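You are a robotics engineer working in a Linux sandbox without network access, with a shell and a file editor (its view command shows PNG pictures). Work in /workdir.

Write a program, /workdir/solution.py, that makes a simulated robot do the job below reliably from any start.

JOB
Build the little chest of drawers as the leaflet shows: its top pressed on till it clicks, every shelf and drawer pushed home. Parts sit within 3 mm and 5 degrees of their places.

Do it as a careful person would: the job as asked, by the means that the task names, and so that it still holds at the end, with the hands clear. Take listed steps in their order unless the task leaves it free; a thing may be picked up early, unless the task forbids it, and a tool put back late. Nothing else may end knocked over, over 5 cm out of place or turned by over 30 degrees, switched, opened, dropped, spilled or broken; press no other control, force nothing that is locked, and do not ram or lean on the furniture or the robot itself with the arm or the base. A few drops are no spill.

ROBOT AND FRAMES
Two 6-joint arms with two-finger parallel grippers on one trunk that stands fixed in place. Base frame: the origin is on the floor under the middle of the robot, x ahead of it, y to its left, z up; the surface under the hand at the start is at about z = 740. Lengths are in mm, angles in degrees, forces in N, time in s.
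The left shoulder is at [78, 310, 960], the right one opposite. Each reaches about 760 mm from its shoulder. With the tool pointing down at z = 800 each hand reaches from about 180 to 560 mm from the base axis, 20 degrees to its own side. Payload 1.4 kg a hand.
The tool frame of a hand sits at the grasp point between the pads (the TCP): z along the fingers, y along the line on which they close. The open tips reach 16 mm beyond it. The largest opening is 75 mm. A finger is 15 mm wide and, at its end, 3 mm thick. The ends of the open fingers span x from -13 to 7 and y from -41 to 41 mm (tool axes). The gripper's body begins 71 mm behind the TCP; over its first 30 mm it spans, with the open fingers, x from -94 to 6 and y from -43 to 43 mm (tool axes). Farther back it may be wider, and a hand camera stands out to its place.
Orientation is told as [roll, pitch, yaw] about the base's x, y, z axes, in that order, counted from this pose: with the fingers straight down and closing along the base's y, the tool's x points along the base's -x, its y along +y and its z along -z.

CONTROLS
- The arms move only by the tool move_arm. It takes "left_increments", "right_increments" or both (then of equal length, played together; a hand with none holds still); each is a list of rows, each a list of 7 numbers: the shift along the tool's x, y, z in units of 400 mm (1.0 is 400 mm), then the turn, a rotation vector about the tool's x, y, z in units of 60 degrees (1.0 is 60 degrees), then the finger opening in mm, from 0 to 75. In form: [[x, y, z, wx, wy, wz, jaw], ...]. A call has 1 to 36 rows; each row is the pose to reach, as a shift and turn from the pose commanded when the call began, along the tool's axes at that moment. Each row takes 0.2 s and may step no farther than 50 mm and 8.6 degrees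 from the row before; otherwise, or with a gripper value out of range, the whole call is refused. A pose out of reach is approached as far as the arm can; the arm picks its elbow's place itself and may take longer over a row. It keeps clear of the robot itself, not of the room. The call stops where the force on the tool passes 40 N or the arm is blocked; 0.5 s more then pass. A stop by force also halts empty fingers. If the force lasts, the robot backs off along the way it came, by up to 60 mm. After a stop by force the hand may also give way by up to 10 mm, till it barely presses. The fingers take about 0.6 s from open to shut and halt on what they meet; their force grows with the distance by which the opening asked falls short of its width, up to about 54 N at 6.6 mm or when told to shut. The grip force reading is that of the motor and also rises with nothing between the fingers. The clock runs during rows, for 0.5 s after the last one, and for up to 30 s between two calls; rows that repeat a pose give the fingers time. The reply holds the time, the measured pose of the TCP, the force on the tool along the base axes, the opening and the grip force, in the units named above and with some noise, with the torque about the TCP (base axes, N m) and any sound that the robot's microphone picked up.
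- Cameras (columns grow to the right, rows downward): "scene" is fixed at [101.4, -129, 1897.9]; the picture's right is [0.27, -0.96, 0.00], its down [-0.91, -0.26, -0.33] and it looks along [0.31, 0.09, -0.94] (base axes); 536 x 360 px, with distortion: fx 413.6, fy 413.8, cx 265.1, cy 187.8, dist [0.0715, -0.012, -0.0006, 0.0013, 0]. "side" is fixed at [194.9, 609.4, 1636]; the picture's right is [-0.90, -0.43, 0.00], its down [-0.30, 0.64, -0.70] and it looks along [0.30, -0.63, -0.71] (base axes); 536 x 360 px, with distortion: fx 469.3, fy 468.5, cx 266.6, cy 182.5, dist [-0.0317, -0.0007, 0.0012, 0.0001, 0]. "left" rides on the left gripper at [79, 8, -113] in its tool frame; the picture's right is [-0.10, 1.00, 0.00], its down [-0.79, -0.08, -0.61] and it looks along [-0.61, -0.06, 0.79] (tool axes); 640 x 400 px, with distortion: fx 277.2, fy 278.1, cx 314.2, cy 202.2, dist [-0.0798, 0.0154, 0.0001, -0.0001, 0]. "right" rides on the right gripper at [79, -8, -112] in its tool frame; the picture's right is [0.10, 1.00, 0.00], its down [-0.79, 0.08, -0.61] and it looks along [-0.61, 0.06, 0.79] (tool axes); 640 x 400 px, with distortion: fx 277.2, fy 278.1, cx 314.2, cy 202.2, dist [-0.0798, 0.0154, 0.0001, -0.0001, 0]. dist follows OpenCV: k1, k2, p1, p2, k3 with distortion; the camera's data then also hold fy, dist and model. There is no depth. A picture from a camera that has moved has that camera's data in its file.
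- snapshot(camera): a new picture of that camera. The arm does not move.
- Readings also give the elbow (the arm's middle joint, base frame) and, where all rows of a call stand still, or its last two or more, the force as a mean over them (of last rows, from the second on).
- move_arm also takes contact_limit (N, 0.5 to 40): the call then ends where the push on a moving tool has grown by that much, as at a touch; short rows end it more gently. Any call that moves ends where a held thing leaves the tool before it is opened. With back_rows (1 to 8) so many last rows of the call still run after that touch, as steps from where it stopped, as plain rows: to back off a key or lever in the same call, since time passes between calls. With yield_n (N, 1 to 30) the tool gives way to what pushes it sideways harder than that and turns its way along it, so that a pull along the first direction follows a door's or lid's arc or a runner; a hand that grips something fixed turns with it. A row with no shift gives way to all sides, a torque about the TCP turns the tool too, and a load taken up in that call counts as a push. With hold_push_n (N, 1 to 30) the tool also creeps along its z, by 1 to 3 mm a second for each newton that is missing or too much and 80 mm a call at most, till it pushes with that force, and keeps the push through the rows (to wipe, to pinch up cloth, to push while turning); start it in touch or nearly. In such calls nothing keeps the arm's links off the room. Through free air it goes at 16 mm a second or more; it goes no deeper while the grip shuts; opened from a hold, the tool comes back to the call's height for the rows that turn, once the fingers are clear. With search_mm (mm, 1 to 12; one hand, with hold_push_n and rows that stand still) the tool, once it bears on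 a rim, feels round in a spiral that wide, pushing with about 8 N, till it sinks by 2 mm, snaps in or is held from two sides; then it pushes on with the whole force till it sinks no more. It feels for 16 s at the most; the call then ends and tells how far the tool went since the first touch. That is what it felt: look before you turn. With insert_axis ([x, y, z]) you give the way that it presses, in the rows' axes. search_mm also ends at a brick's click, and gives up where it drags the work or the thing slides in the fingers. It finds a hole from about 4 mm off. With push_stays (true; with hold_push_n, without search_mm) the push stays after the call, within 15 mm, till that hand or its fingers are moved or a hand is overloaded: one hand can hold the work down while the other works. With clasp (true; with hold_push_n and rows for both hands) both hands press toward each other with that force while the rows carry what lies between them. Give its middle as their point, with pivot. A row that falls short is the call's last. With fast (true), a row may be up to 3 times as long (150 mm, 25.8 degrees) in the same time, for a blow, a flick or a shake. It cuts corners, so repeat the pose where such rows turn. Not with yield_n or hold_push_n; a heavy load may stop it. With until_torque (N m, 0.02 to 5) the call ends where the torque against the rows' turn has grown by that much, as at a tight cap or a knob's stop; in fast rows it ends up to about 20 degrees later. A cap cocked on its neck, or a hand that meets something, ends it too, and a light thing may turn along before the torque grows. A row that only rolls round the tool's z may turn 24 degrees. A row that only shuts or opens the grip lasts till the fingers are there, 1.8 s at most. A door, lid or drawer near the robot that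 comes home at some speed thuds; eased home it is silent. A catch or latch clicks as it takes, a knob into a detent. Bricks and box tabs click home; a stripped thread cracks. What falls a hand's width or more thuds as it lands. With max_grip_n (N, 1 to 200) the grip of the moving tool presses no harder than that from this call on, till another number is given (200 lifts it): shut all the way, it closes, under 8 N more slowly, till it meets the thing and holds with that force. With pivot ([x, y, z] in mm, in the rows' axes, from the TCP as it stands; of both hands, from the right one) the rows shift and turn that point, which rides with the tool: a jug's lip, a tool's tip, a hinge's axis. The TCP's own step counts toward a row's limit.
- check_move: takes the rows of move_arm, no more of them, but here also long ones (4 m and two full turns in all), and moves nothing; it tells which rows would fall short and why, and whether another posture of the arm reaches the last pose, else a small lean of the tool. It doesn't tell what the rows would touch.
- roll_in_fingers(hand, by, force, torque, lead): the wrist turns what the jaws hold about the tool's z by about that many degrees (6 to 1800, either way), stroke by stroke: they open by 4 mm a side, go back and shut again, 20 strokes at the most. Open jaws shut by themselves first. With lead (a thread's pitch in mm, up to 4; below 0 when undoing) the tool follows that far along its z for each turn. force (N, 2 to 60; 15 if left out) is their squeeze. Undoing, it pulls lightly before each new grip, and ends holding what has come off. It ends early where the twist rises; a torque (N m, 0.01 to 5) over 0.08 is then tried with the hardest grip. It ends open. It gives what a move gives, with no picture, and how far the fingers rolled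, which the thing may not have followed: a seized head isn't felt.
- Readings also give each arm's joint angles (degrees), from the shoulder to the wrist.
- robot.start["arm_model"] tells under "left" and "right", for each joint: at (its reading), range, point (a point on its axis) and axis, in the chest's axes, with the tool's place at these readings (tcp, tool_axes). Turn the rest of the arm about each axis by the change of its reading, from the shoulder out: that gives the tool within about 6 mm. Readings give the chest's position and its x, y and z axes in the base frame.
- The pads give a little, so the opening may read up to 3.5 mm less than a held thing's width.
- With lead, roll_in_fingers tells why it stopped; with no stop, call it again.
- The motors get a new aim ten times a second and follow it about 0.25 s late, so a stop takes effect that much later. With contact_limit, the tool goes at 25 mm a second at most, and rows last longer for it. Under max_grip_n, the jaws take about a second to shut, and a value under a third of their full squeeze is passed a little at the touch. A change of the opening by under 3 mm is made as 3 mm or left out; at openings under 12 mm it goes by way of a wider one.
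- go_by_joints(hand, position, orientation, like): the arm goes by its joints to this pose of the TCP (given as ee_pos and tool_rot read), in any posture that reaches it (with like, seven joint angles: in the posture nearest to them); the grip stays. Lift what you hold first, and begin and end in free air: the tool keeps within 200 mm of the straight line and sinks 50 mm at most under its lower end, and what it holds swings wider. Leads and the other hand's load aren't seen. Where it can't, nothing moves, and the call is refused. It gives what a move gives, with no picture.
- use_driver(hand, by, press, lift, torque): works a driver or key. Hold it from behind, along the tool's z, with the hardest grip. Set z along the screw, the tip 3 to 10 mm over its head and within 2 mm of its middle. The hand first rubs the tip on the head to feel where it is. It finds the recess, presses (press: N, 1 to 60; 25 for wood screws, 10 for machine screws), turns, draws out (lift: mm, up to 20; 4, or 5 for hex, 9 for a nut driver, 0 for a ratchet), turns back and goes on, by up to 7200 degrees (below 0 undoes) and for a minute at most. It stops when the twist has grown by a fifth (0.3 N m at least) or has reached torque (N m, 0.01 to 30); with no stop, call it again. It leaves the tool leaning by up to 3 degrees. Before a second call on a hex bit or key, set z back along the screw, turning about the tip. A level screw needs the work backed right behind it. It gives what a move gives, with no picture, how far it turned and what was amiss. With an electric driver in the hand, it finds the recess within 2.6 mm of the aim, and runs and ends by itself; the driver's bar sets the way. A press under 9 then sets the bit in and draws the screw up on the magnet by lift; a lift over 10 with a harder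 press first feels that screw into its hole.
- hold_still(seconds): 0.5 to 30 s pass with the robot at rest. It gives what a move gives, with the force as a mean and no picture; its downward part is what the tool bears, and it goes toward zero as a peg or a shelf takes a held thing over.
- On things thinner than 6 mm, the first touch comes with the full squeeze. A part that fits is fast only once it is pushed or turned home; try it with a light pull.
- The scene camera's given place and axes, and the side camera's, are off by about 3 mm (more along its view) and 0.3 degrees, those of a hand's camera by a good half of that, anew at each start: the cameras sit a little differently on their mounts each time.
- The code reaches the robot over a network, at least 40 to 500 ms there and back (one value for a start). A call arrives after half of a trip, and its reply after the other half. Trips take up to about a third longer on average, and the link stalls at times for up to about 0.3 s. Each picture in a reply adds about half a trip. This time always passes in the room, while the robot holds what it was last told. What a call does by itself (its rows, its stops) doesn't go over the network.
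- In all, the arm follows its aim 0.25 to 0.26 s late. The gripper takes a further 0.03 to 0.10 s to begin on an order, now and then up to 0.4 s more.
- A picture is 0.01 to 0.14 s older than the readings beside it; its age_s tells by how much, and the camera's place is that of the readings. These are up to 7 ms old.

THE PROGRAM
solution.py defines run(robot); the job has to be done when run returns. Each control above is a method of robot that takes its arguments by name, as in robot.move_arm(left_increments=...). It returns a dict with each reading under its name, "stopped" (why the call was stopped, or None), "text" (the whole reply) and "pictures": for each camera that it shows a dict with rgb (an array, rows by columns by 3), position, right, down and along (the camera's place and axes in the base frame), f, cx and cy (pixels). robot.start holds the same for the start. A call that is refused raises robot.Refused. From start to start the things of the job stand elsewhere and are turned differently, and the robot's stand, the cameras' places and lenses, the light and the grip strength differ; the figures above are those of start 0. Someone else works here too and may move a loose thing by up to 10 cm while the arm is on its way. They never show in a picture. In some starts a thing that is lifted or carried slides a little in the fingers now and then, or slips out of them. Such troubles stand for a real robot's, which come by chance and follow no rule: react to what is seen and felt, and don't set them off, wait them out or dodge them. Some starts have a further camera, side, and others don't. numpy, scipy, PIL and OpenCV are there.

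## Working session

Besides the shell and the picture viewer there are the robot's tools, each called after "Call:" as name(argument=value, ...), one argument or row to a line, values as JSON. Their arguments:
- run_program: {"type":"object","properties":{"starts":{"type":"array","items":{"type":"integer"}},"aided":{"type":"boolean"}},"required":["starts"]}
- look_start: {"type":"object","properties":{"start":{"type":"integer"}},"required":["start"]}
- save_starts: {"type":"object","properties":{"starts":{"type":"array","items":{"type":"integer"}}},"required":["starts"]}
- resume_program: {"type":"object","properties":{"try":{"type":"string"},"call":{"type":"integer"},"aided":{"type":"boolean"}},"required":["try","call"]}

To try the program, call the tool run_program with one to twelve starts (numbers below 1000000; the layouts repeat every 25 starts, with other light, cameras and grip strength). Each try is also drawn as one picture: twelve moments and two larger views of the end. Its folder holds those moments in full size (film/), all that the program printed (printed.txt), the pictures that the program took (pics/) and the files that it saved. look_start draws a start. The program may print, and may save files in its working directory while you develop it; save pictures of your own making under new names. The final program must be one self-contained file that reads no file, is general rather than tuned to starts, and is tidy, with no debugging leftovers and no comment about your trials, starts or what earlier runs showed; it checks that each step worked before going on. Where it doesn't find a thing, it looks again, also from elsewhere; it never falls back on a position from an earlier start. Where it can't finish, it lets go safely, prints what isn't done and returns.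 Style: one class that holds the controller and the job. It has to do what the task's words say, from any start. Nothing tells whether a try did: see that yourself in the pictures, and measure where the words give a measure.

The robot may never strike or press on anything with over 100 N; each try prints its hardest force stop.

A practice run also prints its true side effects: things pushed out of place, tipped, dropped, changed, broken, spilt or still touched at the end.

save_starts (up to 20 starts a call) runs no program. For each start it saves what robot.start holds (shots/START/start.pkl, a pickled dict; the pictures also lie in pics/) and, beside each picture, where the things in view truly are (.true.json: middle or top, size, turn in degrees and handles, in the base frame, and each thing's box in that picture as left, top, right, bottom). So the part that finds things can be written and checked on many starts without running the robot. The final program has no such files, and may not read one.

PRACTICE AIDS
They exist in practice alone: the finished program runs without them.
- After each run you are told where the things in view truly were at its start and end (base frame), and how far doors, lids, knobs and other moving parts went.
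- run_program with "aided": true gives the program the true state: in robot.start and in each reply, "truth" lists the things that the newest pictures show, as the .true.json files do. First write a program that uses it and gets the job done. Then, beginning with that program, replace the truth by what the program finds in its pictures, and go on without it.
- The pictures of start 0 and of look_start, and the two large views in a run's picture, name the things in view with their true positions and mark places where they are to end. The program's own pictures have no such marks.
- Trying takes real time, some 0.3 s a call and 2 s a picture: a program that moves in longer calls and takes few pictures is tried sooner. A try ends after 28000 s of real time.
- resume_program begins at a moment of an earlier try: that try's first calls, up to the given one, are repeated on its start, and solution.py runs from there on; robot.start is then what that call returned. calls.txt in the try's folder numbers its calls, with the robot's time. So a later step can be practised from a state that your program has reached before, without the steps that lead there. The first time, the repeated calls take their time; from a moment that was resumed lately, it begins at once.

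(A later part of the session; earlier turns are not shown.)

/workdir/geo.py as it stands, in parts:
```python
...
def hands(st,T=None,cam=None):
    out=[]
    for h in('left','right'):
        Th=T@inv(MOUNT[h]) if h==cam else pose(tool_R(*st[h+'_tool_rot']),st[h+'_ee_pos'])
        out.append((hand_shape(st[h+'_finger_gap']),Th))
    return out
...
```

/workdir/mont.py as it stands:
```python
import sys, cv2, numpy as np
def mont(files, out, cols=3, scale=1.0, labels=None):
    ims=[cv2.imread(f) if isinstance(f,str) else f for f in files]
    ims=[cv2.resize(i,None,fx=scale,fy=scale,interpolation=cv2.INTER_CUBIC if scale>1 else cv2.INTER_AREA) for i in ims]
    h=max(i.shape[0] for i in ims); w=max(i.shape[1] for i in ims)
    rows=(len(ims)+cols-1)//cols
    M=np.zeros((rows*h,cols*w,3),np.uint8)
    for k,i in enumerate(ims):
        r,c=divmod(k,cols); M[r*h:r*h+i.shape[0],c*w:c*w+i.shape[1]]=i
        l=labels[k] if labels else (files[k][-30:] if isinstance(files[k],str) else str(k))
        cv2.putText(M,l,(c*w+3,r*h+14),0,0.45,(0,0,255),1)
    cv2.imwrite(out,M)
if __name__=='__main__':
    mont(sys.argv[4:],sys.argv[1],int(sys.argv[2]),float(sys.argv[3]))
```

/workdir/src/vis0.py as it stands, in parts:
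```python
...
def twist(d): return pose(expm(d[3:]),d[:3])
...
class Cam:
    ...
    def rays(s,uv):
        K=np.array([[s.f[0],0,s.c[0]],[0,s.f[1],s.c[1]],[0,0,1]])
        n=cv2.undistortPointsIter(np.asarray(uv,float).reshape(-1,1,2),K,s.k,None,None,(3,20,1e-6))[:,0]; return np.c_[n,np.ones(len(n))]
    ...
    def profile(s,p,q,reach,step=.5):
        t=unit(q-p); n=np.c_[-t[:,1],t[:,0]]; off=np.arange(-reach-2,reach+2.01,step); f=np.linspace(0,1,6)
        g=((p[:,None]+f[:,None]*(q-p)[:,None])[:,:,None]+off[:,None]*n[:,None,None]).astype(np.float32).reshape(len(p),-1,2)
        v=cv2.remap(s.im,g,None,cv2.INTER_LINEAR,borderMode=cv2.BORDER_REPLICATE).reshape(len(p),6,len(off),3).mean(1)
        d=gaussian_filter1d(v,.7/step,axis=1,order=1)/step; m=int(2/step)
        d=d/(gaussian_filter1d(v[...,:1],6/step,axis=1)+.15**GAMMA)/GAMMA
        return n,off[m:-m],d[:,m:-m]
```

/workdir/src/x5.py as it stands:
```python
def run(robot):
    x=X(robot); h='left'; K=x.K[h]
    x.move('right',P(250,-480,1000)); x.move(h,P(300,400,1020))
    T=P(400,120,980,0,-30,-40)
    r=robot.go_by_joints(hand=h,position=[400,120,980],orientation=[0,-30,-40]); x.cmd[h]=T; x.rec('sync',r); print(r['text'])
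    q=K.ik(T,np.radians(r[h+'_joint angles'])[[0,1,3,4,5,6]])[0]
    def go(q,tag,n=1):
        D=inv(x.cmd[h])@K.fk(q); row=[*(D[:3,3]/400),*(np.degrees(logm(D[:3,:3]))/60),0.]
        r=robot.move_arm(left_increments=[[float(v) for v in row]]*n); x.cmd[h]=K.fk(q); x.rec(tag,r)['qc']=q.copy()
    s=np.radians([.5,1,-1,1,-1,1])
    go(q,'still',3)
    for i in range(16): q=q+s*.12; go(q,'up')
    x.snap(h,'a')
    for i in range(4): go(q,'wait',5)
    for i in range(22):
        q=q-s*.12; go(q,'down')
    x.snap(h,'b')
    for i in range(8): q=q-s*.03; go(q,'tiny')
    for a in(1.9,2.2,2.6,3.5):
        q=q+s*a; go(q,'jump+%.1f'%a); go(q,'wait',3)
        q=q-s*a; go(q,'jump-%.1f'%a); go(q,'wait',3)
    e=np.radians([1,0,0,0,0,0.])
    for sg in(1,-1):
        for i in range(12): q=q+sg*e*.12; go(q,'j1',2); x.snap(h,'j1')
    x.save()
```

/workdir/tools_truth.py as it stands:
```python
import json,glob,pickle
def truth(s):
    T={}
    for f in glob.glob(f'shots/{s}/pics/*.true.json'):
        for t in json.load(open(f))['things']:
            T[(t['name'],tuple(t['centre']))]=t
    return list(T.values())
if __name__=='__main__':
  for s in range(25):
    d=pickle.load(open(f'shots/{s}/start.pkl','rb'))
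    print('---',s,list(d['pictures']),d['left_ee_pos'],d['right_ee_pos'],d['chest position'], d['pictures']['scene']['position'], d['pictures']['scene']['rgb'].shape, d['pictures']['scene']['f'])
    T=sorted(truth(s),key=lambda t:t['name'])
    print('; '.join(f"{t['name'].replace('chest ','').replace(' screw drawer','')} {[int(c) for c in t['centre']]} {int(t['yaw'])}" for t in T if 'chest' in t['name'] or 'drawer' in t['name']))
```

```bash
mkdir -p /workdir/s && cd /workdir && cat > s/a_geometry.py <<'EOF'
"""Builds the little chest of drawers with two arms, guided by the cameras on the hands.

One Kalman filter holds the pose of every part and the errors of both arms. Each picture updates
it by fitting the edges of the parts' models. Lengths are in mm. A part's frame has x toward the
back of the chest, y to the left and z up. A twist is (shift, rotation vector).
"""
from itertools import product
from types import SimpleNamespace

import cv2
import numpy as np
from scipy.ndimage import gaussian_filter1d
from scipy.spatial import ConvexHull
from scipy.spatial.transform import Rotation

DEG = np.pi / 180
HANDS = ("left", "right")


# ---------------------------------------------------------------- poses

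def pose(turn=np.eye(3), place=(0, 0, 0)):
    result = np.eye(4)
    result[:3, :3], result[:3, 3] = turn, place
    return result


def at(x=0, y=0, z=0, yaw=0, pitch=0, roll=0):
    return pose(Rotation.from_euler("xyz", [roll, pitch, yaw], degrees=True).as_matrix(), (x, y, z))


def tool_at(x, y, z, yaw=0, lean=0, roll=0):
    """Tool pose with the fingers down, then leaning forward by lean."""
    return at(x, y, z, yaw, -lean, roll) @ np.diag([-1., 1, -1, 1])


def inv(frame):
    return pose(frame[:3, :3].T, -frame[:3, :3].T @ frame[:3, 3])


def apply(frame, points):
    return np.asarray(points, float) @ frame[:3, :3].T + frame[:3, 3]


def twisted(twist):
    return pose(cv2.Rodrigues(np.asarray(twist[3:], float))[0], twist[:3])


def rotvec(turn):
    return Rotation.from_matrix(turn).as_rotvec()


def skew(v):
    return np.array([[0, -v[2], v[1]], [v[2], 0, -v[0]], [-v[1], v[0], 0]])


def adjoint(frame):
    turn = frame[:3, :3]
    return np.block([[turn, skew(frame[:3, 3]) @ turn], [np.zeros((3, 3)), turn]])


def unit(v):
    return v / np.maximum(np.linalg.norm(v, axis=-1, keepdims=True), 1e-9)


def wrap(angle):
    return (angle + 180) % 360 - 180


def heading(frame):
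    return np.arctan2(frame[1, 0], frame[0, 0]) / DEG


def apart(a, b):
    """Distance in mm and angle in degrees between two poses."""
    return np.linalg.norm(a[:3, 3] - b[:3, 3]), np.linalg.norm(rotvec(a[:3, :3].T @ b[:3, :3])) / DEG


def between(a, b, share):
    turn = rotvec(a[:3, :3].T @ b[:3, :3])
    return pose(a[:3, :3] @ cv2.Rodrigues(turn * share)[0], a[:3, 3] + share * (b[:3, 3] - a[:3, 3]))


def root(covariance):
    values, vectors = np.linalg.eigh(covariance)
    return vectors * np.sqrt(np.maximum(values, 0))


# ---------------------------------------------------------------- shapes

def box(x0, x1, y0, y1, z0, z1):
    return np.array(list(product((x0, x1), (y0, y1), (z0, z1))), float)


def make_shape(pieces, plain=()):
    """A union of convex pieces. The plain pieces hide things but give no edges to fit."""
    planes, lines = [], []
    for number, corners in enumerate([*pieces, *plain]):
        faces = np.unique(ConvexHull(corners).equations.round(6), axis=0)
        planes.append(faces)
        touch = np.abs(corners @ faces[:, :3].T + faces[:, 3]) < 1e-3
        if number < len(pieces):
            lines += [(corners[i], corners[j]) for i in range(len(corners)) for j in range(i)
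                      if (touch[i] & touch[j]).sum() >= 2]
    most = max(map(len, planes))
    corners = np.vstack([*pieces, *plain])
    shape = SimpleNamespace(low=corners.min(0), high=corners.max(0), corners=corners,
                            planes=np.array([np.vstack([f] + [f[:1]] * (most - len(f))) for f in planes]))
    shape.edges = outer_edges(shape, lines)
    return shape


def outside(shape, points):
    """How far points lie outside a shape (a lower bound); below zero inside it."""
    normals = shape.planes[..., :3].reshape(-1, 3)
    depth = (points @ normals.T).reshape(points.shape[:-1] + shape.planes.shape[:2]) + shape.planes[..., 3]
    return depth.max(-1).min(-1)


def outer_edges(shape, lines):
    """Of the pieces' edges, the stretches that are creases of the whole shape."""
    angles = (np.arange(24) + .37) * np.pi / 12
    found = {}
    for a, b in lines:
        along = unit(b - a)
        along = along * np.sign(along[np.argmax(np.abs(along))])
        foot = a - (a @ along) * along
        across = unit(np.cross(along, np.eye(3)[np.argmin(np.abs(along))]))
        ring = .2 * (np.outer(np.cos(angles), across) + np.outer(np.sin(angles), np.cross(along, across)))
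        cuts = np.unique(np.clip(shape.corners @ along, *sorted((a @ along, b @ along))).round(3))
        filled = (outside(shape, foot + ((cuts[1:] + cuts[:-1]) / 2)[:, None, None] * along + ring) < 0).sum(1)
        spans = found.setdefault(tuple(np.r_[along, foot].round(2)), (along, foot, []))[2]
        spans += [(s, e) for s, e, count in zip(cuts, cuts[1:], filled) if count % 12]
    edges = []
    for along, foot, spans in found.values():
        joined = []
        for start, end in sorted(spans):
            if joined and start < joined[-1][1] + .01:
                joined[-1][1] = max(end, joined[-1][1])
            else:
                joined.append([start, end])
        edges += [(foot + s * along, foot + e * along) for s, e in joined if e - s > 2.4]
    return np.array(edges).reshape(-1, 2, 3)


def first_hit(shape, origin, rays, grow):
    """Where each ray origin + t * ray enters the shape; infinite where it misses."""
    result = np.full(len(rays), np.inf)
    with np.errstate(divide="ignore", invalid="ignore"):
        t0, t1 = (shape.low - grow - origin) / rays, (shape.high + grow - origin) / rays
        near = np.flatnonzero(np.minimum(t0, t1).max(1) < np.maximum(t0, t1).min(1))
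        if len(near):
            normals = shape.planes[..., :3]
            slope = (rays[near] @ normals.reshape(-1, 3).T).reshape(len(near), *normals.shape[:2])
            t = -(normals @ origin + shape.planes[..., 3] - grow) / slope
            enter, leave = np.where(slope < 0, t, -np.inf).max(2), np.where(slope >= 0, t, np.inf).min(2)
            result[near] = np.where((enter < leave) & (leave > 0), enter, np.inf).min(1)
    return result


# ---------------------------------------------------------------- the kit

PITCH = 66.          # from the divider's middle to a side's
PLINTH_HEIGHT = 24.
PANEL_HEIGHT = 131.  # between the shoulders
GROOVES = (39.5, 85.)
GROOVE_WIDTH, GROOVE_DEPTH = 7., 4.
BACK_GROOVE = (57.5, 65.)
BOARD_TOP = 749.
RACK_HEIGHT, RAIL_HEIGHT = 22., 9.


def mortised(half_x, z0, z1):
    ys = [-84, *[y + side * 6.4 for y in (-PITCH, 0, PITCH) for side in (-1, 1)], 84]
    webs = [box(-32.5, 32.5, y0, y1, z0, z1) for y0, y1 in zip(ys[::2], ys[1::2])]
    return [box(-half_x, -32.5, -84, 84, z0, z1), box(32.5, half_x, -84, 84, z0, z1), *webs]


def panel(left, right):
    """An upright, its origin at the lower shoulder; left and right tell which faces have grooves."""
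    thin = (-6 + GROOVE_DEPTH * right, 6 - GROOVE_DEPTH * left)
    rear = 58 if left and right else BACK_GROOVE[0]
    zs = [0, *[z + w for z in GROOVES for w in (0, GROOVE_WIDTH)], PANEL_HEIGHT]
    pieces = [box(-58, rear, *(thin if i % 2 else (-6, 6)), zs[i], zs[i + 1]) for i in range(5)]
    if left != right:
        pieces += [box(*BACK_GROOVE, *thin, 0, PANEL_HEIGHT), box(BACK_GROOVE[1], 70, -6, 6, 0, PANEL_HEIGHT)]
    top = PANEL_HEIGHT + 12
    return pieces + [np.vstack([box(-32, 32, -6, 6, -17, 0), box(-30, 30, -4, 4, -20, -20)[::2]]),
                     np.vstack([box(-32, 32, -6, 6, PANEL_HEIGHT, top - 7), box(-29, 29, -3, 3, top, top)[::2]])]


def peg(x0, x1, radius, z):
    return np.array([(x, radius * np.cos(a), z + radius * np.sin(a))
                     for x in (x0, x1) for a in np.arange(8) * np.pi / 4])


SHAPES = {
    "board": make_shape([box(-170, 170, -440, 440, -9, 0), box(12.5, 160, 268.5, 436.5, 0, RACK_HEIGHT),
                         *[box(x - 5, x + 5, 105, 436.5, 0, RAIL_HEIGHT) for x in (-125, -55)]]),
    "plinth": make_shape([*mortised(74, 3, PLINTH_HEIGHT), box(-74, 74, -84, 84, 0, 3)]),
    "top": make_shape([*mortised(70, 0, 12), box(-7, 7, -47, 47, 31, 44),
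                       *[box(-7, 7, y - 5, y + 5, 12, 31) for y in (-36, 36)]]),
    "left side": make_shape(panel(False, True)),
    "divider": make_shape(panel(True, True)),
    "right side": make_shape(panel(True, False)),
    "back": make_shape([box(-3, 3, -63.5, 63.5, 0, 130)]),
    "shelf": make_shape([box(-58, 58, -30, 30, 0, 6)]),
    "drawer": make_shape([box(-57, 57, -26, 26, 0, 4), box(-57, 57, -26, -22.5, 4, 38), box(-57, 57, 22.5, 26, 4, 38),
                          box(-57, -50.5, -22.5, 22.5, 4, 38), box(53.5, 57, -22.5, 22.5, 4, 38)],
                         [peg(-65, -57, 4, 19), peg(-73, -65, 8, 19)]),
}
RACK_SLOTS = {"right side": at(85, 290, RACK_HEIGHT), "divider": at(85, 334, RACK_HEIGHT),
              "left side": at(85, 378, RACK_HEIGHT), "back": at(85, 417, 6, -90)}
FACE_HEIGHT = {"board": 0, "plinth": PLINTH_HEIGHT, "top": 12, "shelf": 6, "drawer": 38}

# The hand in its tool frame; a finger's y counts from its pad.
FINGER = make_shape([], [np.array([[8, 0, 15], [-8, 0, 16], [-52, 0, -46], [-92, 0, -68], [12, 0, -75], [8, 3.5, 15],
                                   [-8, 3.5, 16], [7, 14.5, -29], [7, 24, -52], [7, 25, -70], [-60, 25, -70.]])])
PALM = make_shape([], [box(-94, 10, -46, 46, -125, -66), box(-80, -8, -36, 36, -215, -125),
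                       box(-10, 92, -20, 20, -130, -100)])
HAND_BODY = make_shape([], [box(-94, 10, -46, 46, -125, -66), box(-80, -8, -36, 36, -215, -125)])


def finger_frames(gap):
    return [at(y=gap / 2), at(y=-gap / 2) @ np.diag([1., -1, 1, 1])]


def skin(shape, spacing):
    """Points spread over the edges and faces of a shape's pieces."""
    a, b = np.triu_indices(len(shape.corners), 1)
    share = np.linspace(0, 1, 25)[:, None, None]
    points = (shape.corners[a] * share + shape.corners[b] * (1 - share)).reshape(-1, 3)
    points = np.vstack([shape.corners, points[np.abs(outside(shape, points)) < .01]])
    _, first = np.unique((points / spacing).round(), axis=0, return_index=True)
    return np.unique(np.vstack([shape.corners, points[first]]), axis=0)


FINGER_SKIN, PALM_SKIN = skin(FINGER, 9), skin(PALM, 22)


def hand_points(gap):
    return np.vstack([apply(frame, FINGER_SKIN) for frame in finger_frames(gap)] + [PALM_SKIN])


EOF
cat > s/b_pictures.py <<'EOF'
# ---------------------------------------------------------------- pictures

def camera_pose(picture):
    u, _, vt = np.linalg.svd(np.c_[picture["right"], picture["down"], picture["along"]])
    return pose(u @ vt, picture["position"])


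def make_view(name, picture):
    rgb = np.asarray(picture["rgb"], np.float32) / 255
    grey = rgb.mean(2)
    return SimpleNamespace(
        name=name, rgb=rgb, size=np.array(rgb.shape[1::-1]), given=camera_pose(picture),
        channels=np.dstack([grey, .7 * (rgb[..., 0] - rgb[..., 2]), 1.5 * (rgb[..., 1] - grey)]),
        focal=np.array([picture["f"], picture.get("fy", picture["f"])]),
        centre=np.array([picture["cx"], picture["cy"]]), dist=np.array(picture.get("dist", np.zeros(5)), float))


def pixels(view, points):
    """Pixel positions of points in the camera's frame."""
    flat = points[..., :2] / np.maximum(points[..., 2:], 1)
    x, y = flat[..., :1], flat[..., 1:]
    r2 = np.minimum(x * x + y * y, 3)
    k1, k2, p1, p2, k3 = view.dist
    skewed = np.concatenate([2 * p1 * x * y + p2 * (r2 + 2 * x * x), p1 * (r2 + 2 * y * y) + 2 * p2 * x * y], -1)
    return (flat * (1 + r2 * (k1 + r2 * (k2 + r2 * k3))) + skewed) * view.focal + view.centre


def in_picture(view, points):
    uv = pixels(view, points)
    ahead = (points[..., 2] > 20) & (np.linalg.norm(points[..., :2], axis=-1) < 1.7 * points[..., 2])
    return ahead & (uv > 3).all(-1) & (uv < view.size - 4).all(-1)


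def sample(image, uv):
    return cv2.remap(image, uv.astype(np.float32), None, cv2.INTER_LINEAR, borderMode=cv2.BORDER_REPLICATE)


def edge_profiles(view, ends, reach):
    """Contrast across stretches of edge, in half pixels up to reach on either side of them."""
    along = unit(ends[:, 1] - ends[:, 0])
    normal = np.c_[-along[:, 1], along[:, 0]]
    offsets = np.arange(-2 * reach - 4, 2 * reach + 5) / 2
    spots = ends[:, :1] + np.linspace(0, 1, 5)[:, None] * (ends[:, 1:] - ends[:, :1])
    grid = spots[:, :, None] + offsets[:, None] * normal[:, None, None]
    values = sample(view.channels, grid.reshape(len(ends), -1, 2)).reshape(len(ends), 5, -1, 3).mean(1)
    slope = np.linalg.norm(gaussian_filter1d(values, 1.4, axis=1, order=1), axis=2) * 2
    return normal, (slope / (gaussian_filter1d(values[..., 0], 12, axis=1) + .15))[:, 4:-4]


def nearest_peaks(contrast, reach):
    """Offset and trust of the best edge near the middle of each profile."""
    inner = contrast[:, 1:-1]
    offsets = np.arange(inner.shape[1]) / 2 - reach + .5
    peaks = np.where((inner > contrast[:, :-2]) & (inner >= contrast[:, 2:]), inner, 0)
    best = (peaks * np.exp(-.5 * (offsets / (.6 * reach)) ** 2)).argmax(1)
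    rows = np.arange(len(best))
    before, height, after = (contrast[rows, best + k] for k in range(3))
    fine = np.clip(.25 * (before - after) / np.minimum(before - 2 * height + after, -1e-6), -.5, .5)
    return offsets[best] + fine, peaks[rows, best] ** 2 / (height ** 2 + .05 ** 2)


def best_shift(contrast, effect, spread, blur, random):
    """Cross-entropy search for the shift whose effect lays most stretches on edges."""
    score = contrast / (contrast + .1)
    score = gaussian_filter1d(score, 2 * blur, axis=1) - gaussian_filter1d(score, 8 * blur + 4, axis=1)
    middle, rows = score.shape[1] // 2, np.arange(len(score))
    mean, covariance = np.zeros(effect.shape[1]), np.eye(effect.shape[1]) * spread ** 2
    for count in (1500, 500, 400, 300, 300, 200):
        shifts = mean + random.standard_normal((count, len(mean))) @ root(covariance).T
        shifts[0] = mean
        index = np.clip((2 * shifts @ effect.T + middle + .5).astype(int), 0, 2 * middle)
        elite = shifts[np.argsort(.1 * (shifts ** 2).sum(1) - score[rows, index].sum(1))[:25]]
        mean, covariance = elite.mean(0), 1.2 * np.atleast_2d(np.cov(elite.T)) + .03 * covariance
    return mean


def colour_match(rgb, colour):
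    """From -1 to 1: how well pixels show the named colour."""
    red, green, blue = np.moveaxis(rgb + .015, -1, 0)
    warm, yellow = (red - green) / (red + green), (green - blue) / (green + blue)
    margin = {"blue": -(warm + yellow) / 2 - .07, "yellow": np.minimum(yellow - .24, .3 - warm), "red": warm - .29,
              "brown": np.minimum(warm - .06, np.minimum(.33 - warm, .3 - yellow)),
              "wood": np.minimum((green - .42) / 2, np.minimum(.16 - warm, .26 - yellow))}[colour]
    return np.clip(margin / .05, -1, 1)


def face_template(kind, yaw, step):
    """Edge directions and area of a part's upper face, as seen from above."""
    shape, height = SHAPES[kind], FACE_HEIGHT[kind]
    turn = at(yaw=yaw)
    half = (np.abs(apply(turn, shape.corners)).max(0)[:2] / step + 2).astype(int)
    template = np.zeros((*(2 * half + 1), 3), np.float32)
    for a, b in apply(turn, shape.edges[(np.abs(shape.edges[..., 2] - height) < .1).all(1)]):
        spots = np.linspace(a, b, int(np.linalg.norm(b - a) / step) + 2)[:, :2]
        across = 2 * np.arctan2(b[0] - a[0], a[1] - b[1])
        np.add.at(template, tuple((spots / step + half).round().astype(int).T), (np.cos(across), np.sin(across), 0))
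    template /= np.linalg.norm(template, axis=2).sum()
    grid = np.stack(np.meshgrid(*[np.arange(-h, h + 1) * step for h in half], [0], indexing="ij"), -1)[:, :, 0]
    corners = shape.corners[shape.corners[:, 2] == height]
    beyond = (np.abs(apply(inv(turn), grid)) - corners.max(0))[..., :2].max(-1)
    template[..., 2] = (beyond < 0) / (beyond < 0).sum() * .5
    return template, half


EOF
```

```text
(no output)
```

```bash
cd /workdir && cat > s/c_arms.py <<'EOF'
# ---------------------------------------------------------------- kinematics

JOINTS = [0, 1, 3, 4, 5, 6]  # the readings that belong to real joints
BASE, OFFSET, SAG, LASH, SLACK, MOUNT = (slice(a, b) for a, b in
                                         ((0, 5), (5, 11), (11, 17), (17, 23), (23, 29), (29, 35)))
SLACK_SPREAD = np.array([.12, .08, .08, .1, .1, .1]) * DEG
ERROR_SPREAD = np.r_[7, 7, 4, np.array([1, 1, 1, 1.5, 1.5, 2, 2, 2, 0, .05, .1, .4, .8, 0, .2, .04, .04, .04, .1, .1]) * DEG,
                     SLACK_SPREAD, 1.8, 1.8, 1.8, np.full(3, .2 * DEG)]
FRICTION = np.array([.3, .6, .55, .5, .45, .35]) * DEG  # first guess of how far each joint trails its command


def forward(arm, joints):
    """Tool pose, and a point and the direction of each joint's axis. Takes stacks of joint angles too."""
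    angles = (joints - arm.zero)[..., None, None]
    steps = np.eye(4) + np.sin(angles) * arm.screws + (1 - np.cos(angles)) * (arm.screws @ arm.screws)
    frames = [steps[..., 0, :, :]]
    for i in range(1, 6):
        frames.append(frames[-1] @ steps[..., i, :, :])
    lines = np.stack(frames, -3) @ arm.lines
    return frames[-1] @ arm.rest, lines[..., :3, 0], lines[..., :3, 1]


def inverse(arm, goals, seed, rounds=12):
    """Joint angles for a stack of tool poses, and by how many mm each is missed."""
    joints = np.array(np.broadcast_to(seed, (len(goals), 6)))
    for _ in range(rounds):
        tools, points, axes = forward(arm, joints)
        turn = rotvec(goals[:, :3, :3] @ tools[:, :3, :3].transpose(0, 2, 1))
        error = np.c_[goals[:, :3, 3] - tools[:, :3, 3], 200 * turn]
        miss = np.linalg.norm(error, axis=1)
        if miss.max() < .01:
            break
        effect = np.concatenate([np.cross(axes, tools[:, None, :3, 3] - points), 200 * axes], -1)
        step = np.linalg.solve(effect @ effect.transpose(0, 2, 1) + 30 * np.eye(6), effect @ error[..., None])[..., 0]
        step *= np.minimum(1, .5 / (np.abs(step).max(1, keepdims=True) + 1e-9))
        joints = np.clip(joints + step, *arm.limits)
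    return joints, miss


def gravity_torques(arm, joints):
    """Roughly the torque in N m that the arm's weight puts on each joint."""
    tool, points, axes = forward(arm, joints)
    weights = ((points[2], 8, 2), (points[3], 7, 3), (points[4], 4, 4), (apply(tool, (-44, 0, -110)), 9, 6))
    return sum((np.cross(place - points, (0, 0, -newtons / 1000)) * axes).sum(1) * (np.arange(6) < carriers)
               for place, newtons, carriers in weights)


def base_error(arm):
    shoulder = pose(place=arm.lines[0, :3, 0])
    return shoulder @ twisted(np.r_[arm.errors[BASE], 0]) @ inv(shoulder)


def joint_errors(arm, joints):
    errors = arm.errors
    return errors[OFFSET] + errors[SAG] * gravity_torques(arm, joints) + errors[LASH] * arm.backlash + errors[SLACK]


def read_pose(reply, hand):
    roll, pitch, yaw = reply[hand + "_tool_rot"]
    return tool_at(*reply[hand + "_ee_pos"], yaw, -pitch, roll)


class ChestBuilder:
    """The controller and the job."""

    def __init__(self, robot):
        self.robot = robot
        self.random = np.random.default_rng(0)
        self.covariance = np.zeros((0, 0))
        self.left, self.right = self.arms = [self.make_arm(hand) for hand in HANDS]
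        self.scene = SimpleNamespace(parent=None, local=camera_pose(robot.start["pictures"]["scene"]),
                                     block=self.add_state([3, 3, 5, *[.3 * DEG] * 3]))
        self.things = []
        self.board = self.add_thing("board", "brown")
        self.plinth, self.top = self.add_thing("plinth"), self.add_thing("top")
        self.uprights = [self.add_thing(kind) for kind in ("right side", "divider", "left side")]
        self.back = self.add_thing("back", None)
        self.shelves = [self.add_thing("shelf") for _ in range(4)]
        self.drawers = [self.add_thing("drawer", colour) for colour in ("blue", "yellow", "red") for _ in range(2)]

    # ------------------------------------------------------------ arms

    def make_arm(self, hand):
        start = self.robot.start
        model = start["arm_model"][hand]
        chest = np.array(start["chest position"]).round()
        points, axes = np.array(model["point"])[JOINTS] + chest, unit(np.array(model["axis"])[JOINTS])
        screws = np.zeros((6, 4, 4))
        screws[:, :3, :3], screws[:, :3, 3] = [skew(axis) for axis in axes], np.cross(points, axes)
        u, _, vt = np.linalg.svd(np.array(model["tool_axes"]).T)
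        zero, tool = np.array(model["at"])[JOINTS] * DEG, read_pose(start, hand)
        return SimpleNamespace(
            hand=hand, side=1 if hand == "left" else -1, zero=zero, screws=screws,
            lines=np.stack([np.c_[points, np.ones(6)], np.c_[axes, np.zeros(6)]], -1),
            rest=pose(u @ vt, model["tcp"] + chest), limits=np.array(model["range"])[JOINTS].T * DEG,
            mount=inv(tool) @ camera_pose(start["pictures"][hand]), joints=zero.copy(), command=zero.copy(),
            commanded=tool, in_step=False, lag=np.array([-FRICTION, FRICTION]), backlash=np.zeros(6),
            errors=np.zeros(len(ERROR_SPREAD)), block=self.add_state(ERROR_SPREAD),
            jaw=75., gap=start[hand + "_finger_gap"], force=np.zeros(3), load=None)

    def tool(self, arm, joints=None):
        """The true pose of the tool, as well as it is known."""
        joints = arm.joints if joints is None else joints
        return base_error(arm) @ forward(arm, joints + joint_errors(arm, joints))[0]

    def solve(self, arm, goals):
        """The joint readings at which the tool truly takes these poses, and the misses."""
        goals = inv(base_error(arm)) @ np.array(goals)
        outward = goals[:, :2, 3] - arm.lines[0, :2, 0]
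        seeds = np.tile(np.array([0, 10, 100, 40, 90, 0]) * DEG, (len(goals), 1))
        seeds[:, 0] = -np.arctan2(outward[:, 1], outward[:, 0])
        joints, miss = inverse(arm, goals, seeds, 25)
        return joints - joint_errors(arm, joints[len(joints) // 2]), miss

    def reach_margin(self, arm, goals):
        """Degrees by which each pose stays off the joints' limits and a straight elbow."""
        joints, miss = self.solve(arm, goals)
        margins = np.minimum(joints - arm.limits[0], arm.limits[1] - joints) / DEG
        margins[:, 2] = np.minimum(margins[:, 2], (joints[:, 2] / DEG - 26) / 2)
        return np.where(miss < 1, margins.min(1), -10 - miss)

    def sense(self, arm, reading):
        """Takes in a tool pose as read. The more the arm has moved, the less is known of its slack."""
        joints = inverse(arm, reading[None], arm.joints)[0][0]
        step = joints - arm.joints
        arm.joints, arm.backlash = joints, np.clip(arm.backlash + step / (.18 * DEG), -1, 1)
        travel = np.abs(step).max() / DEG
        keep = np.exp(-travel / 25 - .15 * np.clip(travel - .1, 0, 1))
        slack = np.arange(arm.block.start, arm.block.stop)[SLACK]
        arm.errors[SLACK] *= keep
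        self.covariance[slack] *= keep
        self.covariance[:, slack] *= keep
        self.covariance[slack, slack] += (1 - keep ** 2) * SLACK_SPREAD ** 2

    def take(self, arm, reply):
        self.sense(arm, read_pose(reply, arm.hand))
        arm.gap, arm.force = reply[arm.hand + "_finger_gap"], np.array(reply[arm.hand + "_ft_force"])

    def send(self, arm, commands):
        """Plays joint commands as rows of tool poses. False if the robot stopped short."""
        poses, last = [], arm.commanded
        for goal in forward(arm, np.array(commands))[0]:
            distance, angle = apart(last, goal)
            count = int(max(distance / 46, angle / 7.5)) + 1
            poses += [between(last, goal, k / count) for k in range(1, count + 1)]
            last = goal
        for first in range(0, len(poses), 36):
            steps = [inv(arm.commanded) @ goal for goal in poses[first:first + 36]]
            rows = [np.r_[s[:3, 3] / 400, rotvec(s[:3, :3]) / DEG / 60, arm.jaw].tolist() for s in steps]
            reply = self.robot.move_arm(**{arm.hand + "_increments": rows})
            arm.commanded = poses[first:first + 36][-1]
            self.take(arm, reply)
            if reply["stopped"]:
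                arm.command, arm.commanded, arm.in_step = arm.joints.copy(), forward(arm, arm.joints)[0], False
                return False
        arm.command = np.array(commands[-1])
        return True

    def get_in_step(self, arm):
        """Rows are relative, so after a stop the commanded pose is set anew. Needs free air."""
        goal = forward(arm, arm.joints)[0]
        angles = Rotation.from_matrix(goal[:3, :3] @ np.diag([-1, 1, -1])).as_euler("xyz", degrees=True)
        command = arm.joints.copy()
        try:
            reply = self.robot.go_by_joints(hand=arm.hand, position=goal[:3, 3].tolist(), orientation=angles.tolist(),
                                            like=np.insert(command / DEG, 2, 0).tolist())
        except self.robot.Refused:
            return
        arm.command, arm.commanded, arm.in_step = command, goal, not reply["stopped"]
        self.take(arm, reply)

    def follow(self, arm, path, learn=True, rest=1):
        """Leads the joints along a path, each command ahead by what friction holds that joint back."""
        lead, last, commands = np.clip(arm.command - arm.joints, *arm.lag), arm.joints, []
        for joints in path:
            lead = np.clip(lead + 8 * (joints - last), *arm.lag)
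            commands.append(joints + lead)
            last = joints
        arrived = self.send(arm, commands + commands[-1:] * rest)
        if arrived and learn:
            short = np.clip(last - arm.joints, -DEG, DEG)
            leading = lead == arm.lag
            arm.lag += short * (.5 * leading + .15 * leading[::-1])
            middle, width = arm.lag.mean(0), np.clip((arm.lag[1] - arm.lag[0]) / 2, FRICTION / 2, FRICTION * 2.5)
            arm.lag = np.array([middle - width, middle + width])
        return arrived

    def move(self, arm, *goals, step=35, learn=True):
        """Moves the tool in straight lines through true poses, easing in and out."""
        corners = [self.tool(arm), *goals]
        lengths = [max(distance / step, angle / 6) + 1e-6 for distance, angle in map(apart, corners, corners[1:])]
        poses = []
        for start, end, length in zip(corners, goals, lengths):
            count = int(1.25 * length) + 1
            shares = np.arange(1, count + 1) / count
            poses += [between(start, end, s - np.sin(2 * np.pi * s) / (8 * np.pi)) for s in shares]
        joints, miss = inverse(arm, inv(base_error(arm)) @ np.array(poses), arm.joints, 25)
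        if miss[-1] > 8:
            raise RuntimeError(f"a pose is out of the {arm.hand} arm's reach")
        return self.follow(arm, [q - joint_errors(arm, q) for q in joints], learn)

    def settle(self, arm, goal, within=1.5, point=(0, 0, 0), tries=4, step=35):
        """Moves to a pose and corrects till a point of the tool is within so many mm of its aim."""
        for _ in range(tries):
            if not self.move(arm, goal, step=step):
                return False
            tool = self.tool(arm)
            if np.hypot(np.linalg.norm(apply(tool, point) - apply(goal, point)), apart(tool, goal)[1]) < within:
                break
        return True

    def set_jaw(self, arm, jaw, rows=4):
        arm.jaw = float(jaw)
        self.send(arm, [arm.command] * rows)

EOF
cat > s/d_seeing.py <<'EOF'
    # ------------------------------------------------------------ the filter

    def add_state(self, spread):
        first = len(self.covariance)
        self.covariance = np.pad(self.covariance, (0, len(spread)))
        self.covariance[first:, first:] = np.diag(np.square(spread))
        return slice(first, first + len(spread))

    def add_thing(self, kind, colour="wood"):
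        thing = SimpleNamespace(kind=kind, colour=colour, shape=SHAPES[kind], parent=None, local=np.eye(4),
                                block=self.add_state(np.zeros(6)), known=False, fitted=False, support=0, knob=0)
        self.things.append(thing)
        return thing

    def place(self, node):
        """The pose of a thing, a tool or the fixed camera in the base frame."""
        if node is None:
            return np.eye(4)
        return self.tool(node) if hasattr(node, "hand") else self.place(node.parent) @ node.local

    def sensitivity(self, node):
        """How the filter's states move a thing or tool, as a twist in the base frame."""
        result = np.zeros((6, len(self.covariance)))
        if hasattr(node, "hand"):
            _, points, axes = forward(node, node.joints + joint_errors(node, node.joints))
            turns = adjoint(base_error(node)) @ np.c_[np.cross(points, axes), axes].T
            result[:, node.block] = np.c_[adjoint(pose(place=node.lines[0, :3, 0]))[:, :5], turns,
                                          turns * gravity_torques(node, node.joints), turns * node.backlash, turns,
                                          np.zeros((6, 6))]
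        elif node is not None:
            result[:, node.block] = adjoint(self.place(node))
            result += self.sensitivity(node.parent)
        return result

    def camera(self, name):
        """The true pose of a camera and its sensitivity."""
        if name == "scene":
            return self.place(self.scene), self.sensitivity(self.scene)
        arm = self.arms[HANDS.index(name)]
        frame, effect = self.tool(arm) @ arm.mount @ twisted(arm.errors[MOUNT]), self.sensitivity(arm)
        effect[:, arm.block][:, MOUNT] = adjoint(frame)
        return frame, effect

    def shift(self, change):
        for arm in self.arms:
            arm.errors = arm.errors + change[arm.block]
        for node in (self.scene, *self.things):
            node.local = node.local @ twisted(change[node.block])

    def belief(self):
        return ([arm.errors.copy() for arm in self.arms], [node.local for node in (self.scene, *self.things)],
                self.covariance.copy())

    def restore(self, belief):
        for arm, errors in zip(self.arms, belief[0]):
            arm.errors = errors.copy()
        for node, local in zip((self.scene, *self.things), belief[1]):
            node.local = local
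        self.covariance = belief[2].copy()

    def loosen(self, thing, shift, turn):
        """Allows that a thing has moved by about so many mm and degrees, about its own axes."""
        self.covariance[thing.block, thing.block] += np.diag(np.r_[np.ones(3) * shift, np.ones(3) * turn * DEG] ** 2)

    def put(self, thing, parent, local, shift, turn):
        thing.parent, thing.local, thing.known = parent, local, True
        self.covariance[thing.block] = self.covariance[:, thing.block] = 0
        self.loosen(thing, shift, turn)

    def doubt(self, frame, effect):
        """The spread in mm of points around a frame."""
        local = adjoint(inv(frame)) @ effect * np.array([1, 1, 1, 60, 60, 60])[:, None]
        return np.sqrt(np.trace(local @ self.covariance @ local.T))

    # ------------------------------------------------------------ seeing

    def solids(self):
        """Shape, pose and margin of all that can hide something."""
        found = [(thing.shape, self.place(thing), -.03) for thing in self.things if thing.known]
        for arm in self.arms:
            tool = self.tool(arm)
            found += [(HAND_BODY, tool, 2), *[(FINGER, tool @ frame, 1.5) for frame in finger_frames(arm.gap)]]
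        return found

    def unhidden(self, eye, points, solids):
        rays, clear = points.reshape(-1, 3) - eye, np.ones(points[..., 0].size, bool)
        ends = 1 - .3 / np.linalg.norm(rays, axis=1)
        for shape, frame, margin in solids:
            clear[clear] = first_hit(shape, apply(inv(frame), eye), rays[clear] @ frame[:3, :3], margin) > ends[clear]
        return clear.reshape(points.shape[:-1])

    def stretches(self, view, group):
        """Short visible stretches of the things' edges, and how the states move them across the picture."""
        camera, camera_effect = self.camera(view.name)
        edges = np.vstack([apply(inv(camera) @ self.place(thing), thing.shape.edges) for thing in group])
        owners = np.repeat(np.arange(len(group)), [len(thing.shape.edges) for thing in group])
        length = np.minimum(np.linalg.norm(np.diff(pixels(view, edges), axis=1)[:, 0], axis=1) / 9, 50)
        counts = np.where(length > .4, np.maximum(length.round(), 1), 0).astype(int)
        edge = np.repeat(np.arange(len(edges)), counts)
        rank = np.arange(len(edge)) - np.repeat(np.cumsum(counts) - counts, counts)
        share = (rank[:, None] + (.12, .88)) / counts[edge, None]
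        depth = np.maximum(edges[edge, :, 2], 40)
        share = (share * depth[:, :1] / (share * depth[:, :1] + (1 - share) * depth[:, 1:]))[..., None]
        ends = edges[edge, :1] * (1 - share) + edges[edge, 1:] * share
        seen = in_picture(view, ends).all(1)
        seen[seen] = self.unhidden(camera[:3, 3], apply(camera, ends[seen]), self.solids()).all(1)
        edge, ends = edge[seen], ends[seen]
        uv, middle = pixels(view, ends), ends.mean(1)
        normal = unit(uv[:, 1] - uv[:, 0]) @ [[0, 1], [-1, 0]]
        nudged = pixels(view, middle[:, None] + .05 * camera[:3, :3]) - pixels(view, middle)[:, None]
        slope = (nudged * normal[:, None]).sum(2) / .05
        rows = np.c_[slope, np.cross(apply(camera, middle), slope)]
        effect = np.zeros((len(edge), len(self.covariance)))
        for number, thing in enumerate(group):
            mine = owners[edge] == number
            effect[mine] = rows[mine] @ (self.sensitivity(thing) - camera_effect)
        variance = (.35 ** 2 + .2 ** 2 * (slope ** 2).sum(1)) * np.maximum(np.bincount(edge)[edge] / 3, 1)
        return SimpleNamespace(uv=uv, owner=owners[edge], effect=effect, variance=variance)

    def update(self, view, group):
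        """Fits a group of things to a picture. Gives the share of edges that fit, or None if too few show."""
        factor = root(self.covariance)
        total, spread = np.zeros(len(factor)), 1.3
        seen = self.stretches(view, group)
        while len(seen.uv) >= 10:
            effect = seen.effect @ factor
            wander = spread * np.percentile(np.linalg.norm(effect, axis=1), 80)
            if wander < 1.2:
                break
            _, sizes, ways = np.linalg.svd(effect, full_matrices=False)
            ways = ways[:int(np.clip((spread * sizes > .5 * np.sqrt(len(effect))).sum(), 1, 7))]
            contrast = edge_profiles(view, seen.uv, int(min(3 * wander + 3, 50)))
            step = best_shift(contrast, effect @ ways.T, spread, np.clip(wander / 5, .5, 3), self.random) @ ways
            self.shift(factor @ step)
            total, spread = total + step, spread * .3
            seen = self.stretches(view, group)
        for reach in (3, 2):
            if reach == 2:
                seen = self.stretches(view, group)
            if len(seen.uv) < 10:
                return None
            effect, step = seen.effect @ factor, np.zeros(len(factor))
            offsets, trust = nearest_peaks(edge_profiles(view, seen.uv, reach), reach)
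            for scale in (.5, .35, .3, .3):
                weights = trust / (1 + ((offsets - effect @ step) / (scale * reach)) ** 2) ** 2 / seen.variance
                information = np.eye(len(factor)) + effect.T @ (effect * weights[:, None])
                step = np.linalg.solve(information, effect.T @ (weights * offsets) - total)
            self.shift(factor @ step)
            total = total + step
        self.covariance = factor @ np.linalg.solve(information, factor.T)
        fits = trust * np.exp(-(offsets - effect @ step) ** 2)
        for number, thing in enumerate(group):
            mine = seen.owner == number
            thing.shown, thing.support = mine.sum(), fits[mine].sum() / max(mine.sum(), 1)
        self.surprise = np.linalg.norm(total)
        return fits.mean()

    def fit(self, view, group, enough=.35, tries=2):
        """Keeps the best of a few updates if enough edges bear it out."""
        before, results = self.belief(), []
        for _ in range(tries):
            support = self.update(view, group)
            if support is not None:
                results.append((support, self.belief(), [(thing.shown, thing.support) for thing in group]))
            self.restore(before)
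            if support is None or support > enough + .2:
                break
        support, after, marks = max(results, key=lambda result: result[0], default=(0, before, [(0, 0)] * len(group)))
        for thing, mark in zip(group, marks):
            thing.shown, thing.support = mark
        if support > enough:
            self.restore(after)
        return support > enough

    def snapshot(self, name):
        view = make_view(name, self.robot.snapshot(camera=name)["pictures"][name])
        if name in HANDS:
            arm = self.arms[HANDS.index(name)]
            self.sense(arm, view.given @ inv(arm.mount))
        return view

    def look(self, arm):
        """Takes a picture and fits first the things that are known best, then the others one by one."""
        view = self.snapshot(arm.hand)
        known = [thing for thing in self.things if thing.known]
        for thing in self.things:
            thing.shown = thing.support = 0
            if thing.known and thing is not self.board:
                self.loosen(thing, .04, .03)
        camera, effect = self.camera(arm.hand)
        limit = max(1.5, self.doubt(camera, effect))
        doubts = [self.doubt(self.place(thing), self.sensitivity(thing) - self.sensitivity(thing.parent))
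                  for thing in known]
        firm = [thing for thing, doubt in zip(known, doubts) if doubt < limit and self.steady(thing, known, doubts, limit)]
        view.trusted = self.fit(view, firm, tries=2 + 2 * (limit > 8)) or limit < 4
        if view.trusted:
            for thing in known:
                if not any(thing is other for other in firm):
                    self.fit(view, [thing])
            self.check_things(view)
        return view

    @staticmethod
    def steady(thing, known, doubts, limit):
        return all(doubt < limit for other, doubt in zip(known, doubts) if other is thing.parent)

    def colour_share(self, view, thing, points, colour, solids=None):
        """The mean colour match at the visible ones of these points of a thing, and their share."""
        camera = self.camera(view.name)[0]
        points = apply(self.place(thing), points)
        local = apply(inv(camera), points)
        seen = in_picture(view, local) & self.unhidden(camera[:3, 3], points, solids or self.solids())
        if not seen.any():
            return 0, 0
        return colour_match(sample(view.rgb, pixels(view, local[None, seen])), colour).mean(), seen.mean()

    def check_things(self, view):
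        """Marks loose things as lost that aren't where they were, and notes which end of a drawer has the knob."""
        for thing in self.things:
            if thing.known and thing.parent is None and thing.shown > 25 and thing.kind in FACE_HEIGHT:
                if thing.support < .25 and thing is not self.board:
                    thing.known = False
                elif thing.kind == "drawer" and thing.support > .4:
                    self.find_knob(view, thing)

    def find_knob(self, view, drawer):
        solids = [solid for solid in self.solids() if solid[0] is not drawer.shape or
                  apart(solid[1], self.place(drawer))[0] > 1] + [(DRAWER_BOX, self.place(drawer), 1)]
        spots = box(-71, -67, -3, 3, 16, 22)
        for sign in (1, -1):
            match, share = self.colour_share(view, drawer, spots * (sign, 1, 1), "knob", solids)
            drawer.knob += sign * match * share * (.5 if view.name == "scene" else 1)
        if drawer.knob < 0:
            drawer.knob = -drawer.knob
            self.put(drawer, None, drawer.local @ at(yaw=180), (1, 1, .5), 1)

    def candidates(self, view, kind, colour, centre, span, level, yaws, step=2.):
        """Likely poses of a part that stands on this level, found in a plan view of its upper face."""
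        camera = self.camera(view.name)[0]
        xs, ys = (np.arange(c - s, c + s, step) for c, s in zip(centre, span))
        grid = np.stack(np.meshgrid(xs, ys, [level + FACE_HEIGHT[kind]], indexing="ij"), -1)[:, :, 0]
        local = apply(inv(camera), grid)
        solids = [] if kind == "board" else self.solids()
        clear = self.unhidden(camera[:3, 3], grid[::3, ::3] - (0, 0, 1), solids).repeat(3, 0).repeat(3, 1)
        valid = in_picture(view, local) & clear[:len(xs), :len(ys)]
        uv = pixels(view, local)
        plan = cv2.GaussianBlur(sample(view.channels, uv), None, .8)
        dx, dy = np.gradient(plan, axis=(0, 1)) / (cv2.blur(plan[..., 0], (9, 9))[..., None] + .15)
        tensor = np.dstack([(dx * dx - dy * dy).sum(2), 2 * (dx * dy).sum(2)])
        tensor = cv2.GaussianBlur(tensor / (np.linalg.norm(tensor, axis=2, keepdims=True) + .06 ** 2), None, .8)
        maps = (np.dstack([tensor, colour_match(sample(view.rgb, uv), colour)]) * valid[..., None]).astype(np.float32)
        scores = []
        for yaw in yaws:
            template, (high, wide) = face_template(kind, yaw, step)
            padded = np.pad(maps, ((high, high), (wide, wide), (0, 0)))
            scores.append(cv2.matchTemplate(padded, template, cv2.TM_CCORR))
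        scores, found = np.array(scores), []
        for _ in range(5):
            k, i, j = np.unravel_index(scores.argmax(), scores.shape)
            found.append((scores[k, i, j], at(xs[i], ys[j], level, yaws[k])))
            scores[:, max(i - 5, 0):i + 6, max(j - 5, 0):j + 6] = -1
        return found

    def search(self, view, thing, level=None):
        """Looks for a lost thing anywhere around the board."""
        if level is None:
            level = BOARD_TOP + RAIL_HEIGHT * (thing.kind == "shelf")
        before, results = self.belief(), []
        for score, frame in self.candidates(view, thing.kind, thing.colour, self.board.local[:2, 3], (260, 540), level,
                                            np.arange(-90, 90, 4)):
            if score > .5 and not self.overlaps(thing, frame):
                self.put(thing, None, frame, (2.5, 2.5, .3), (.2, .2, 2.5))
                if self.fit(view, [thing], .4) and thing.shown > 15:
                    results.append((score + thing.support, self.belief()))
                thing.known = False
                self.restore(before)
        if results:
            self.restore(max(results, key=lambda result: result[0])[1])
            thing.known, thing.knob = True, 0
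            self.loosen(thing, (1, 1, 1), (1, 1, 1))
            if thing.kind == "drawer":
                self.find_knob(view, thing)
        return thing.known

    def overlaps(self, thing, frame):
        points = apply(frame, self.random.uniform(thing.shape.low, thing.shape.high, (60, 3)))
        for other in self.things:
            if other.known and other is not thing and other is not self.board:
                local = apply(inv(self.place(other)), points)
                if ((local > other.shape.low) & (local < other.shape.high)).all(1).mean() > .15:
                    return True
        return False

    def search_all(self, view):
        missed = set()
        for thing in self.things:
            if not thing.known and thing.kind in FACE_HEIGHT and (thing.kind, thing.colour) not in missed:
                if not self.search(view, thing):
                    missed.add((thing.kind, thing.colour))

    def find_board(self):
        """Finds the parts board and what lies on it in the fixed camera's picture."""
        view = self.snapshot("scene")
        self.covariance[self.scene.block, self.scene.block] *= 1e-4
        before, results = self.belief(), []
        kit = [self.board, *self.uprights, self.back]
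        for _, frame in self.candidates(view, "board", "brown", (450, -150), (400, 750), BOARD_TOP,
                                        np.arange(-15, 16, 1.5), 4.):
            self.restore(before)
            self.put(self.board, None, frame, (6, 6, 0), (0, 0, 1))
            for thing in kit[1:]:
                self.put(thing, self.board, RACK_SLOTS[thing.kind], 0, 0)
            self.fit(view, kit, 0)
            results.append((self.board.support, self.belief()))
        support, belief = max(results, key=lambda result: result[0])
        self.restore(belief)
        if support < .3:
            raise RuntimeError("the parts board was not found")
        self.put(self.board, None, self.board.local, 0, 0)
        self.loosen(self.scene, 1, .1)
        for thing in self.uprights:
            self.loosen(thing, .3, .3)
        self.loosen(self.back, 1.5, 1.5)
        self.search_all(view)

EOF
python3 - <<'EOF'
import re
p='/workdir/s/b_pictures.py'; s=open(p).read()
s=s.replace("""    along = unit(ends[:, 1] - ends[:, 0])
    normal = np.c_[-along[:, 1], along[:, 0]]
""","""    normal = unit(ends[:, 1] - ends[:, 0]) @ [[0, 1], [-1, 0]]
""").replace("return normal, (slope","return (slope")
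s=s.replace('''              "wood":''','''              "knob": np.minimum(np.minimum((green - .22) / 2, yellow - .02), np.minimum(.12 - warm, .28 - yellow)),
              "wood":''')
open(p,'w').write(s)
p='/workdir/s/a_geometry.py'; s=open(p).read()
s=s.replace("RACK_SLOTS =","DRAWER_BOX = make_shape([], [box(-57, 57, -26, 26, 0, 38)])\nRACK_SLOTS =")
open(p,'w').write(s)
EOF
cat > build.sh <<'EOF'
#!/bin/bash
# build.sh [dev files...]: core.py = the program; solution.py = core + dev files
cd /workdir; cat s/[a-z]_*.py > core.py; cat core.py "$@" > solution.py
EOF
chmod +x build.sh; ./build.sh
cat > off.py <<'EOF'
import os; os.environ['OMP_NUM_THREADS']=os.environ['OPENBLAS_NUM_THREADS']='1'
import sys,pickle,time,json,glob; sys.path.insert(0,'/workdir')
from core import *
from mont import mont
cv2.setNumThreads(1)
np.set_printoptions(precision=2,suppress=True,linewidth=170)
class Fake:
    Refused=KeyError
    def __init__(s,start): s.start=start; s.pic=None
    def snapshot(s,camera): return {'pictures':{camera:s.pic or s.start['pictures'][camera]}}
def overlay(b,view,scale=1.5,crop=None,lines=True):
    im=cv2.resize((view.rgb[:,:,::-1]*255).astype(np.uint8),None,fx=scale,fy=scale,interpolation=cv2.INTER_CUBIC)
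    if lines:
      m=b.stretches(view,[t for t in b.things if t.known])
      for o,uv in zip(m.owner,m.uv):
        p,q=(((uv+.5)*scale-.5)*16).round().astype(int); cv2.line(im,tuple(p),tuple(q),[(0,255,0),(255,0,255),(255,255,0)][o%3],1,cv2.LINE_AA,4)
    if view.name!='scene': im=im[::-1,::-1].copy()
    return im if crop is None else im[int(crop[1]*scale):int(crop[3]*scale),int(crop[0]*scale):int(crop[2]*scale)].copy()
EOF
cat > t_scene.py <<'EOF'
from off import *
from tools_truth import truth
def job(s):
    b=ChestBuilder(Fake(pickle.load(open(f'shots/{s}/start.pkl','rb')))); t=time.time(); b.find_board(); T=truth(s)
    sh=[t for t in T if 'shelf' in t['name']]; bx=sh[0]['centre'][0]+90; by=min(t['centre'][1] for t in sh)-142
    B=at(bx,by,749)@inv(b.board.local); out=f'{s} {time.time()-t:.1f}s board {b.board.local[:2,3]-(bx,by)} {heading(b.board.local):.1f} sup {b.board.support:.2f} |'
    for th in b.things:
        if th.kind in('plinth','top','shelf','drawer'):
            if not th.known: out+=' -'; continue
            F=B@b.place(th); c=apply(F,(-8 if th.kind=='drawer' else 0,0,0))[:2]
            C=[(np.linalg.norm(c-t['centre'][:2]),t['yaw']) for t in T if th.kind in t['name'] and (th.kind!='drawer' or th.colour in t['name'])] if th.kind!='plinth' else [(np.linalg.norm(c-(bx+65,by-10)),0)]
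            d,y=min(C,default=(99,0)); out+=' %.0f'%d+('F' if th.kind=='drawer' and abs(wrap(heading(F)-y-90))>20 else '')
    return out,overlay(b,b.snapshot('scene'),1)
if __name__=='__main__':
    from multiprocessing import Pool
    with Pool(2) as p: R=p.map(job,[int(a) for a in sys.argv[1:]] or range(25))
    for o,_ in R: print(o)
    mont([r[1] for r in R[:9]],'tmp/a.png',3,1)
EOF
python3 t_scene.py 0 1 2 3
```

```text
0 9.8s board [2.83 4.5 ] -0.0 sup 0.40 | 2 1 1 1 1 1 2 - 3 5 4 5
1 10.0s board [  0.18 -12.23] 0.1 sup 0.41 | 186 - 1 1 1 1 1 3 3 - 2 2
2 9.5s board [1.54 2.3 ] -0.0 sup 0.37 | 187 185 1 1 1 1 3 2 3 2 3 -
3 9.9s board [ 7.88 -0.18] 0.2 sup 0.30 | 2 2 2 2 2 2 4 3 3 30F 4 4
```

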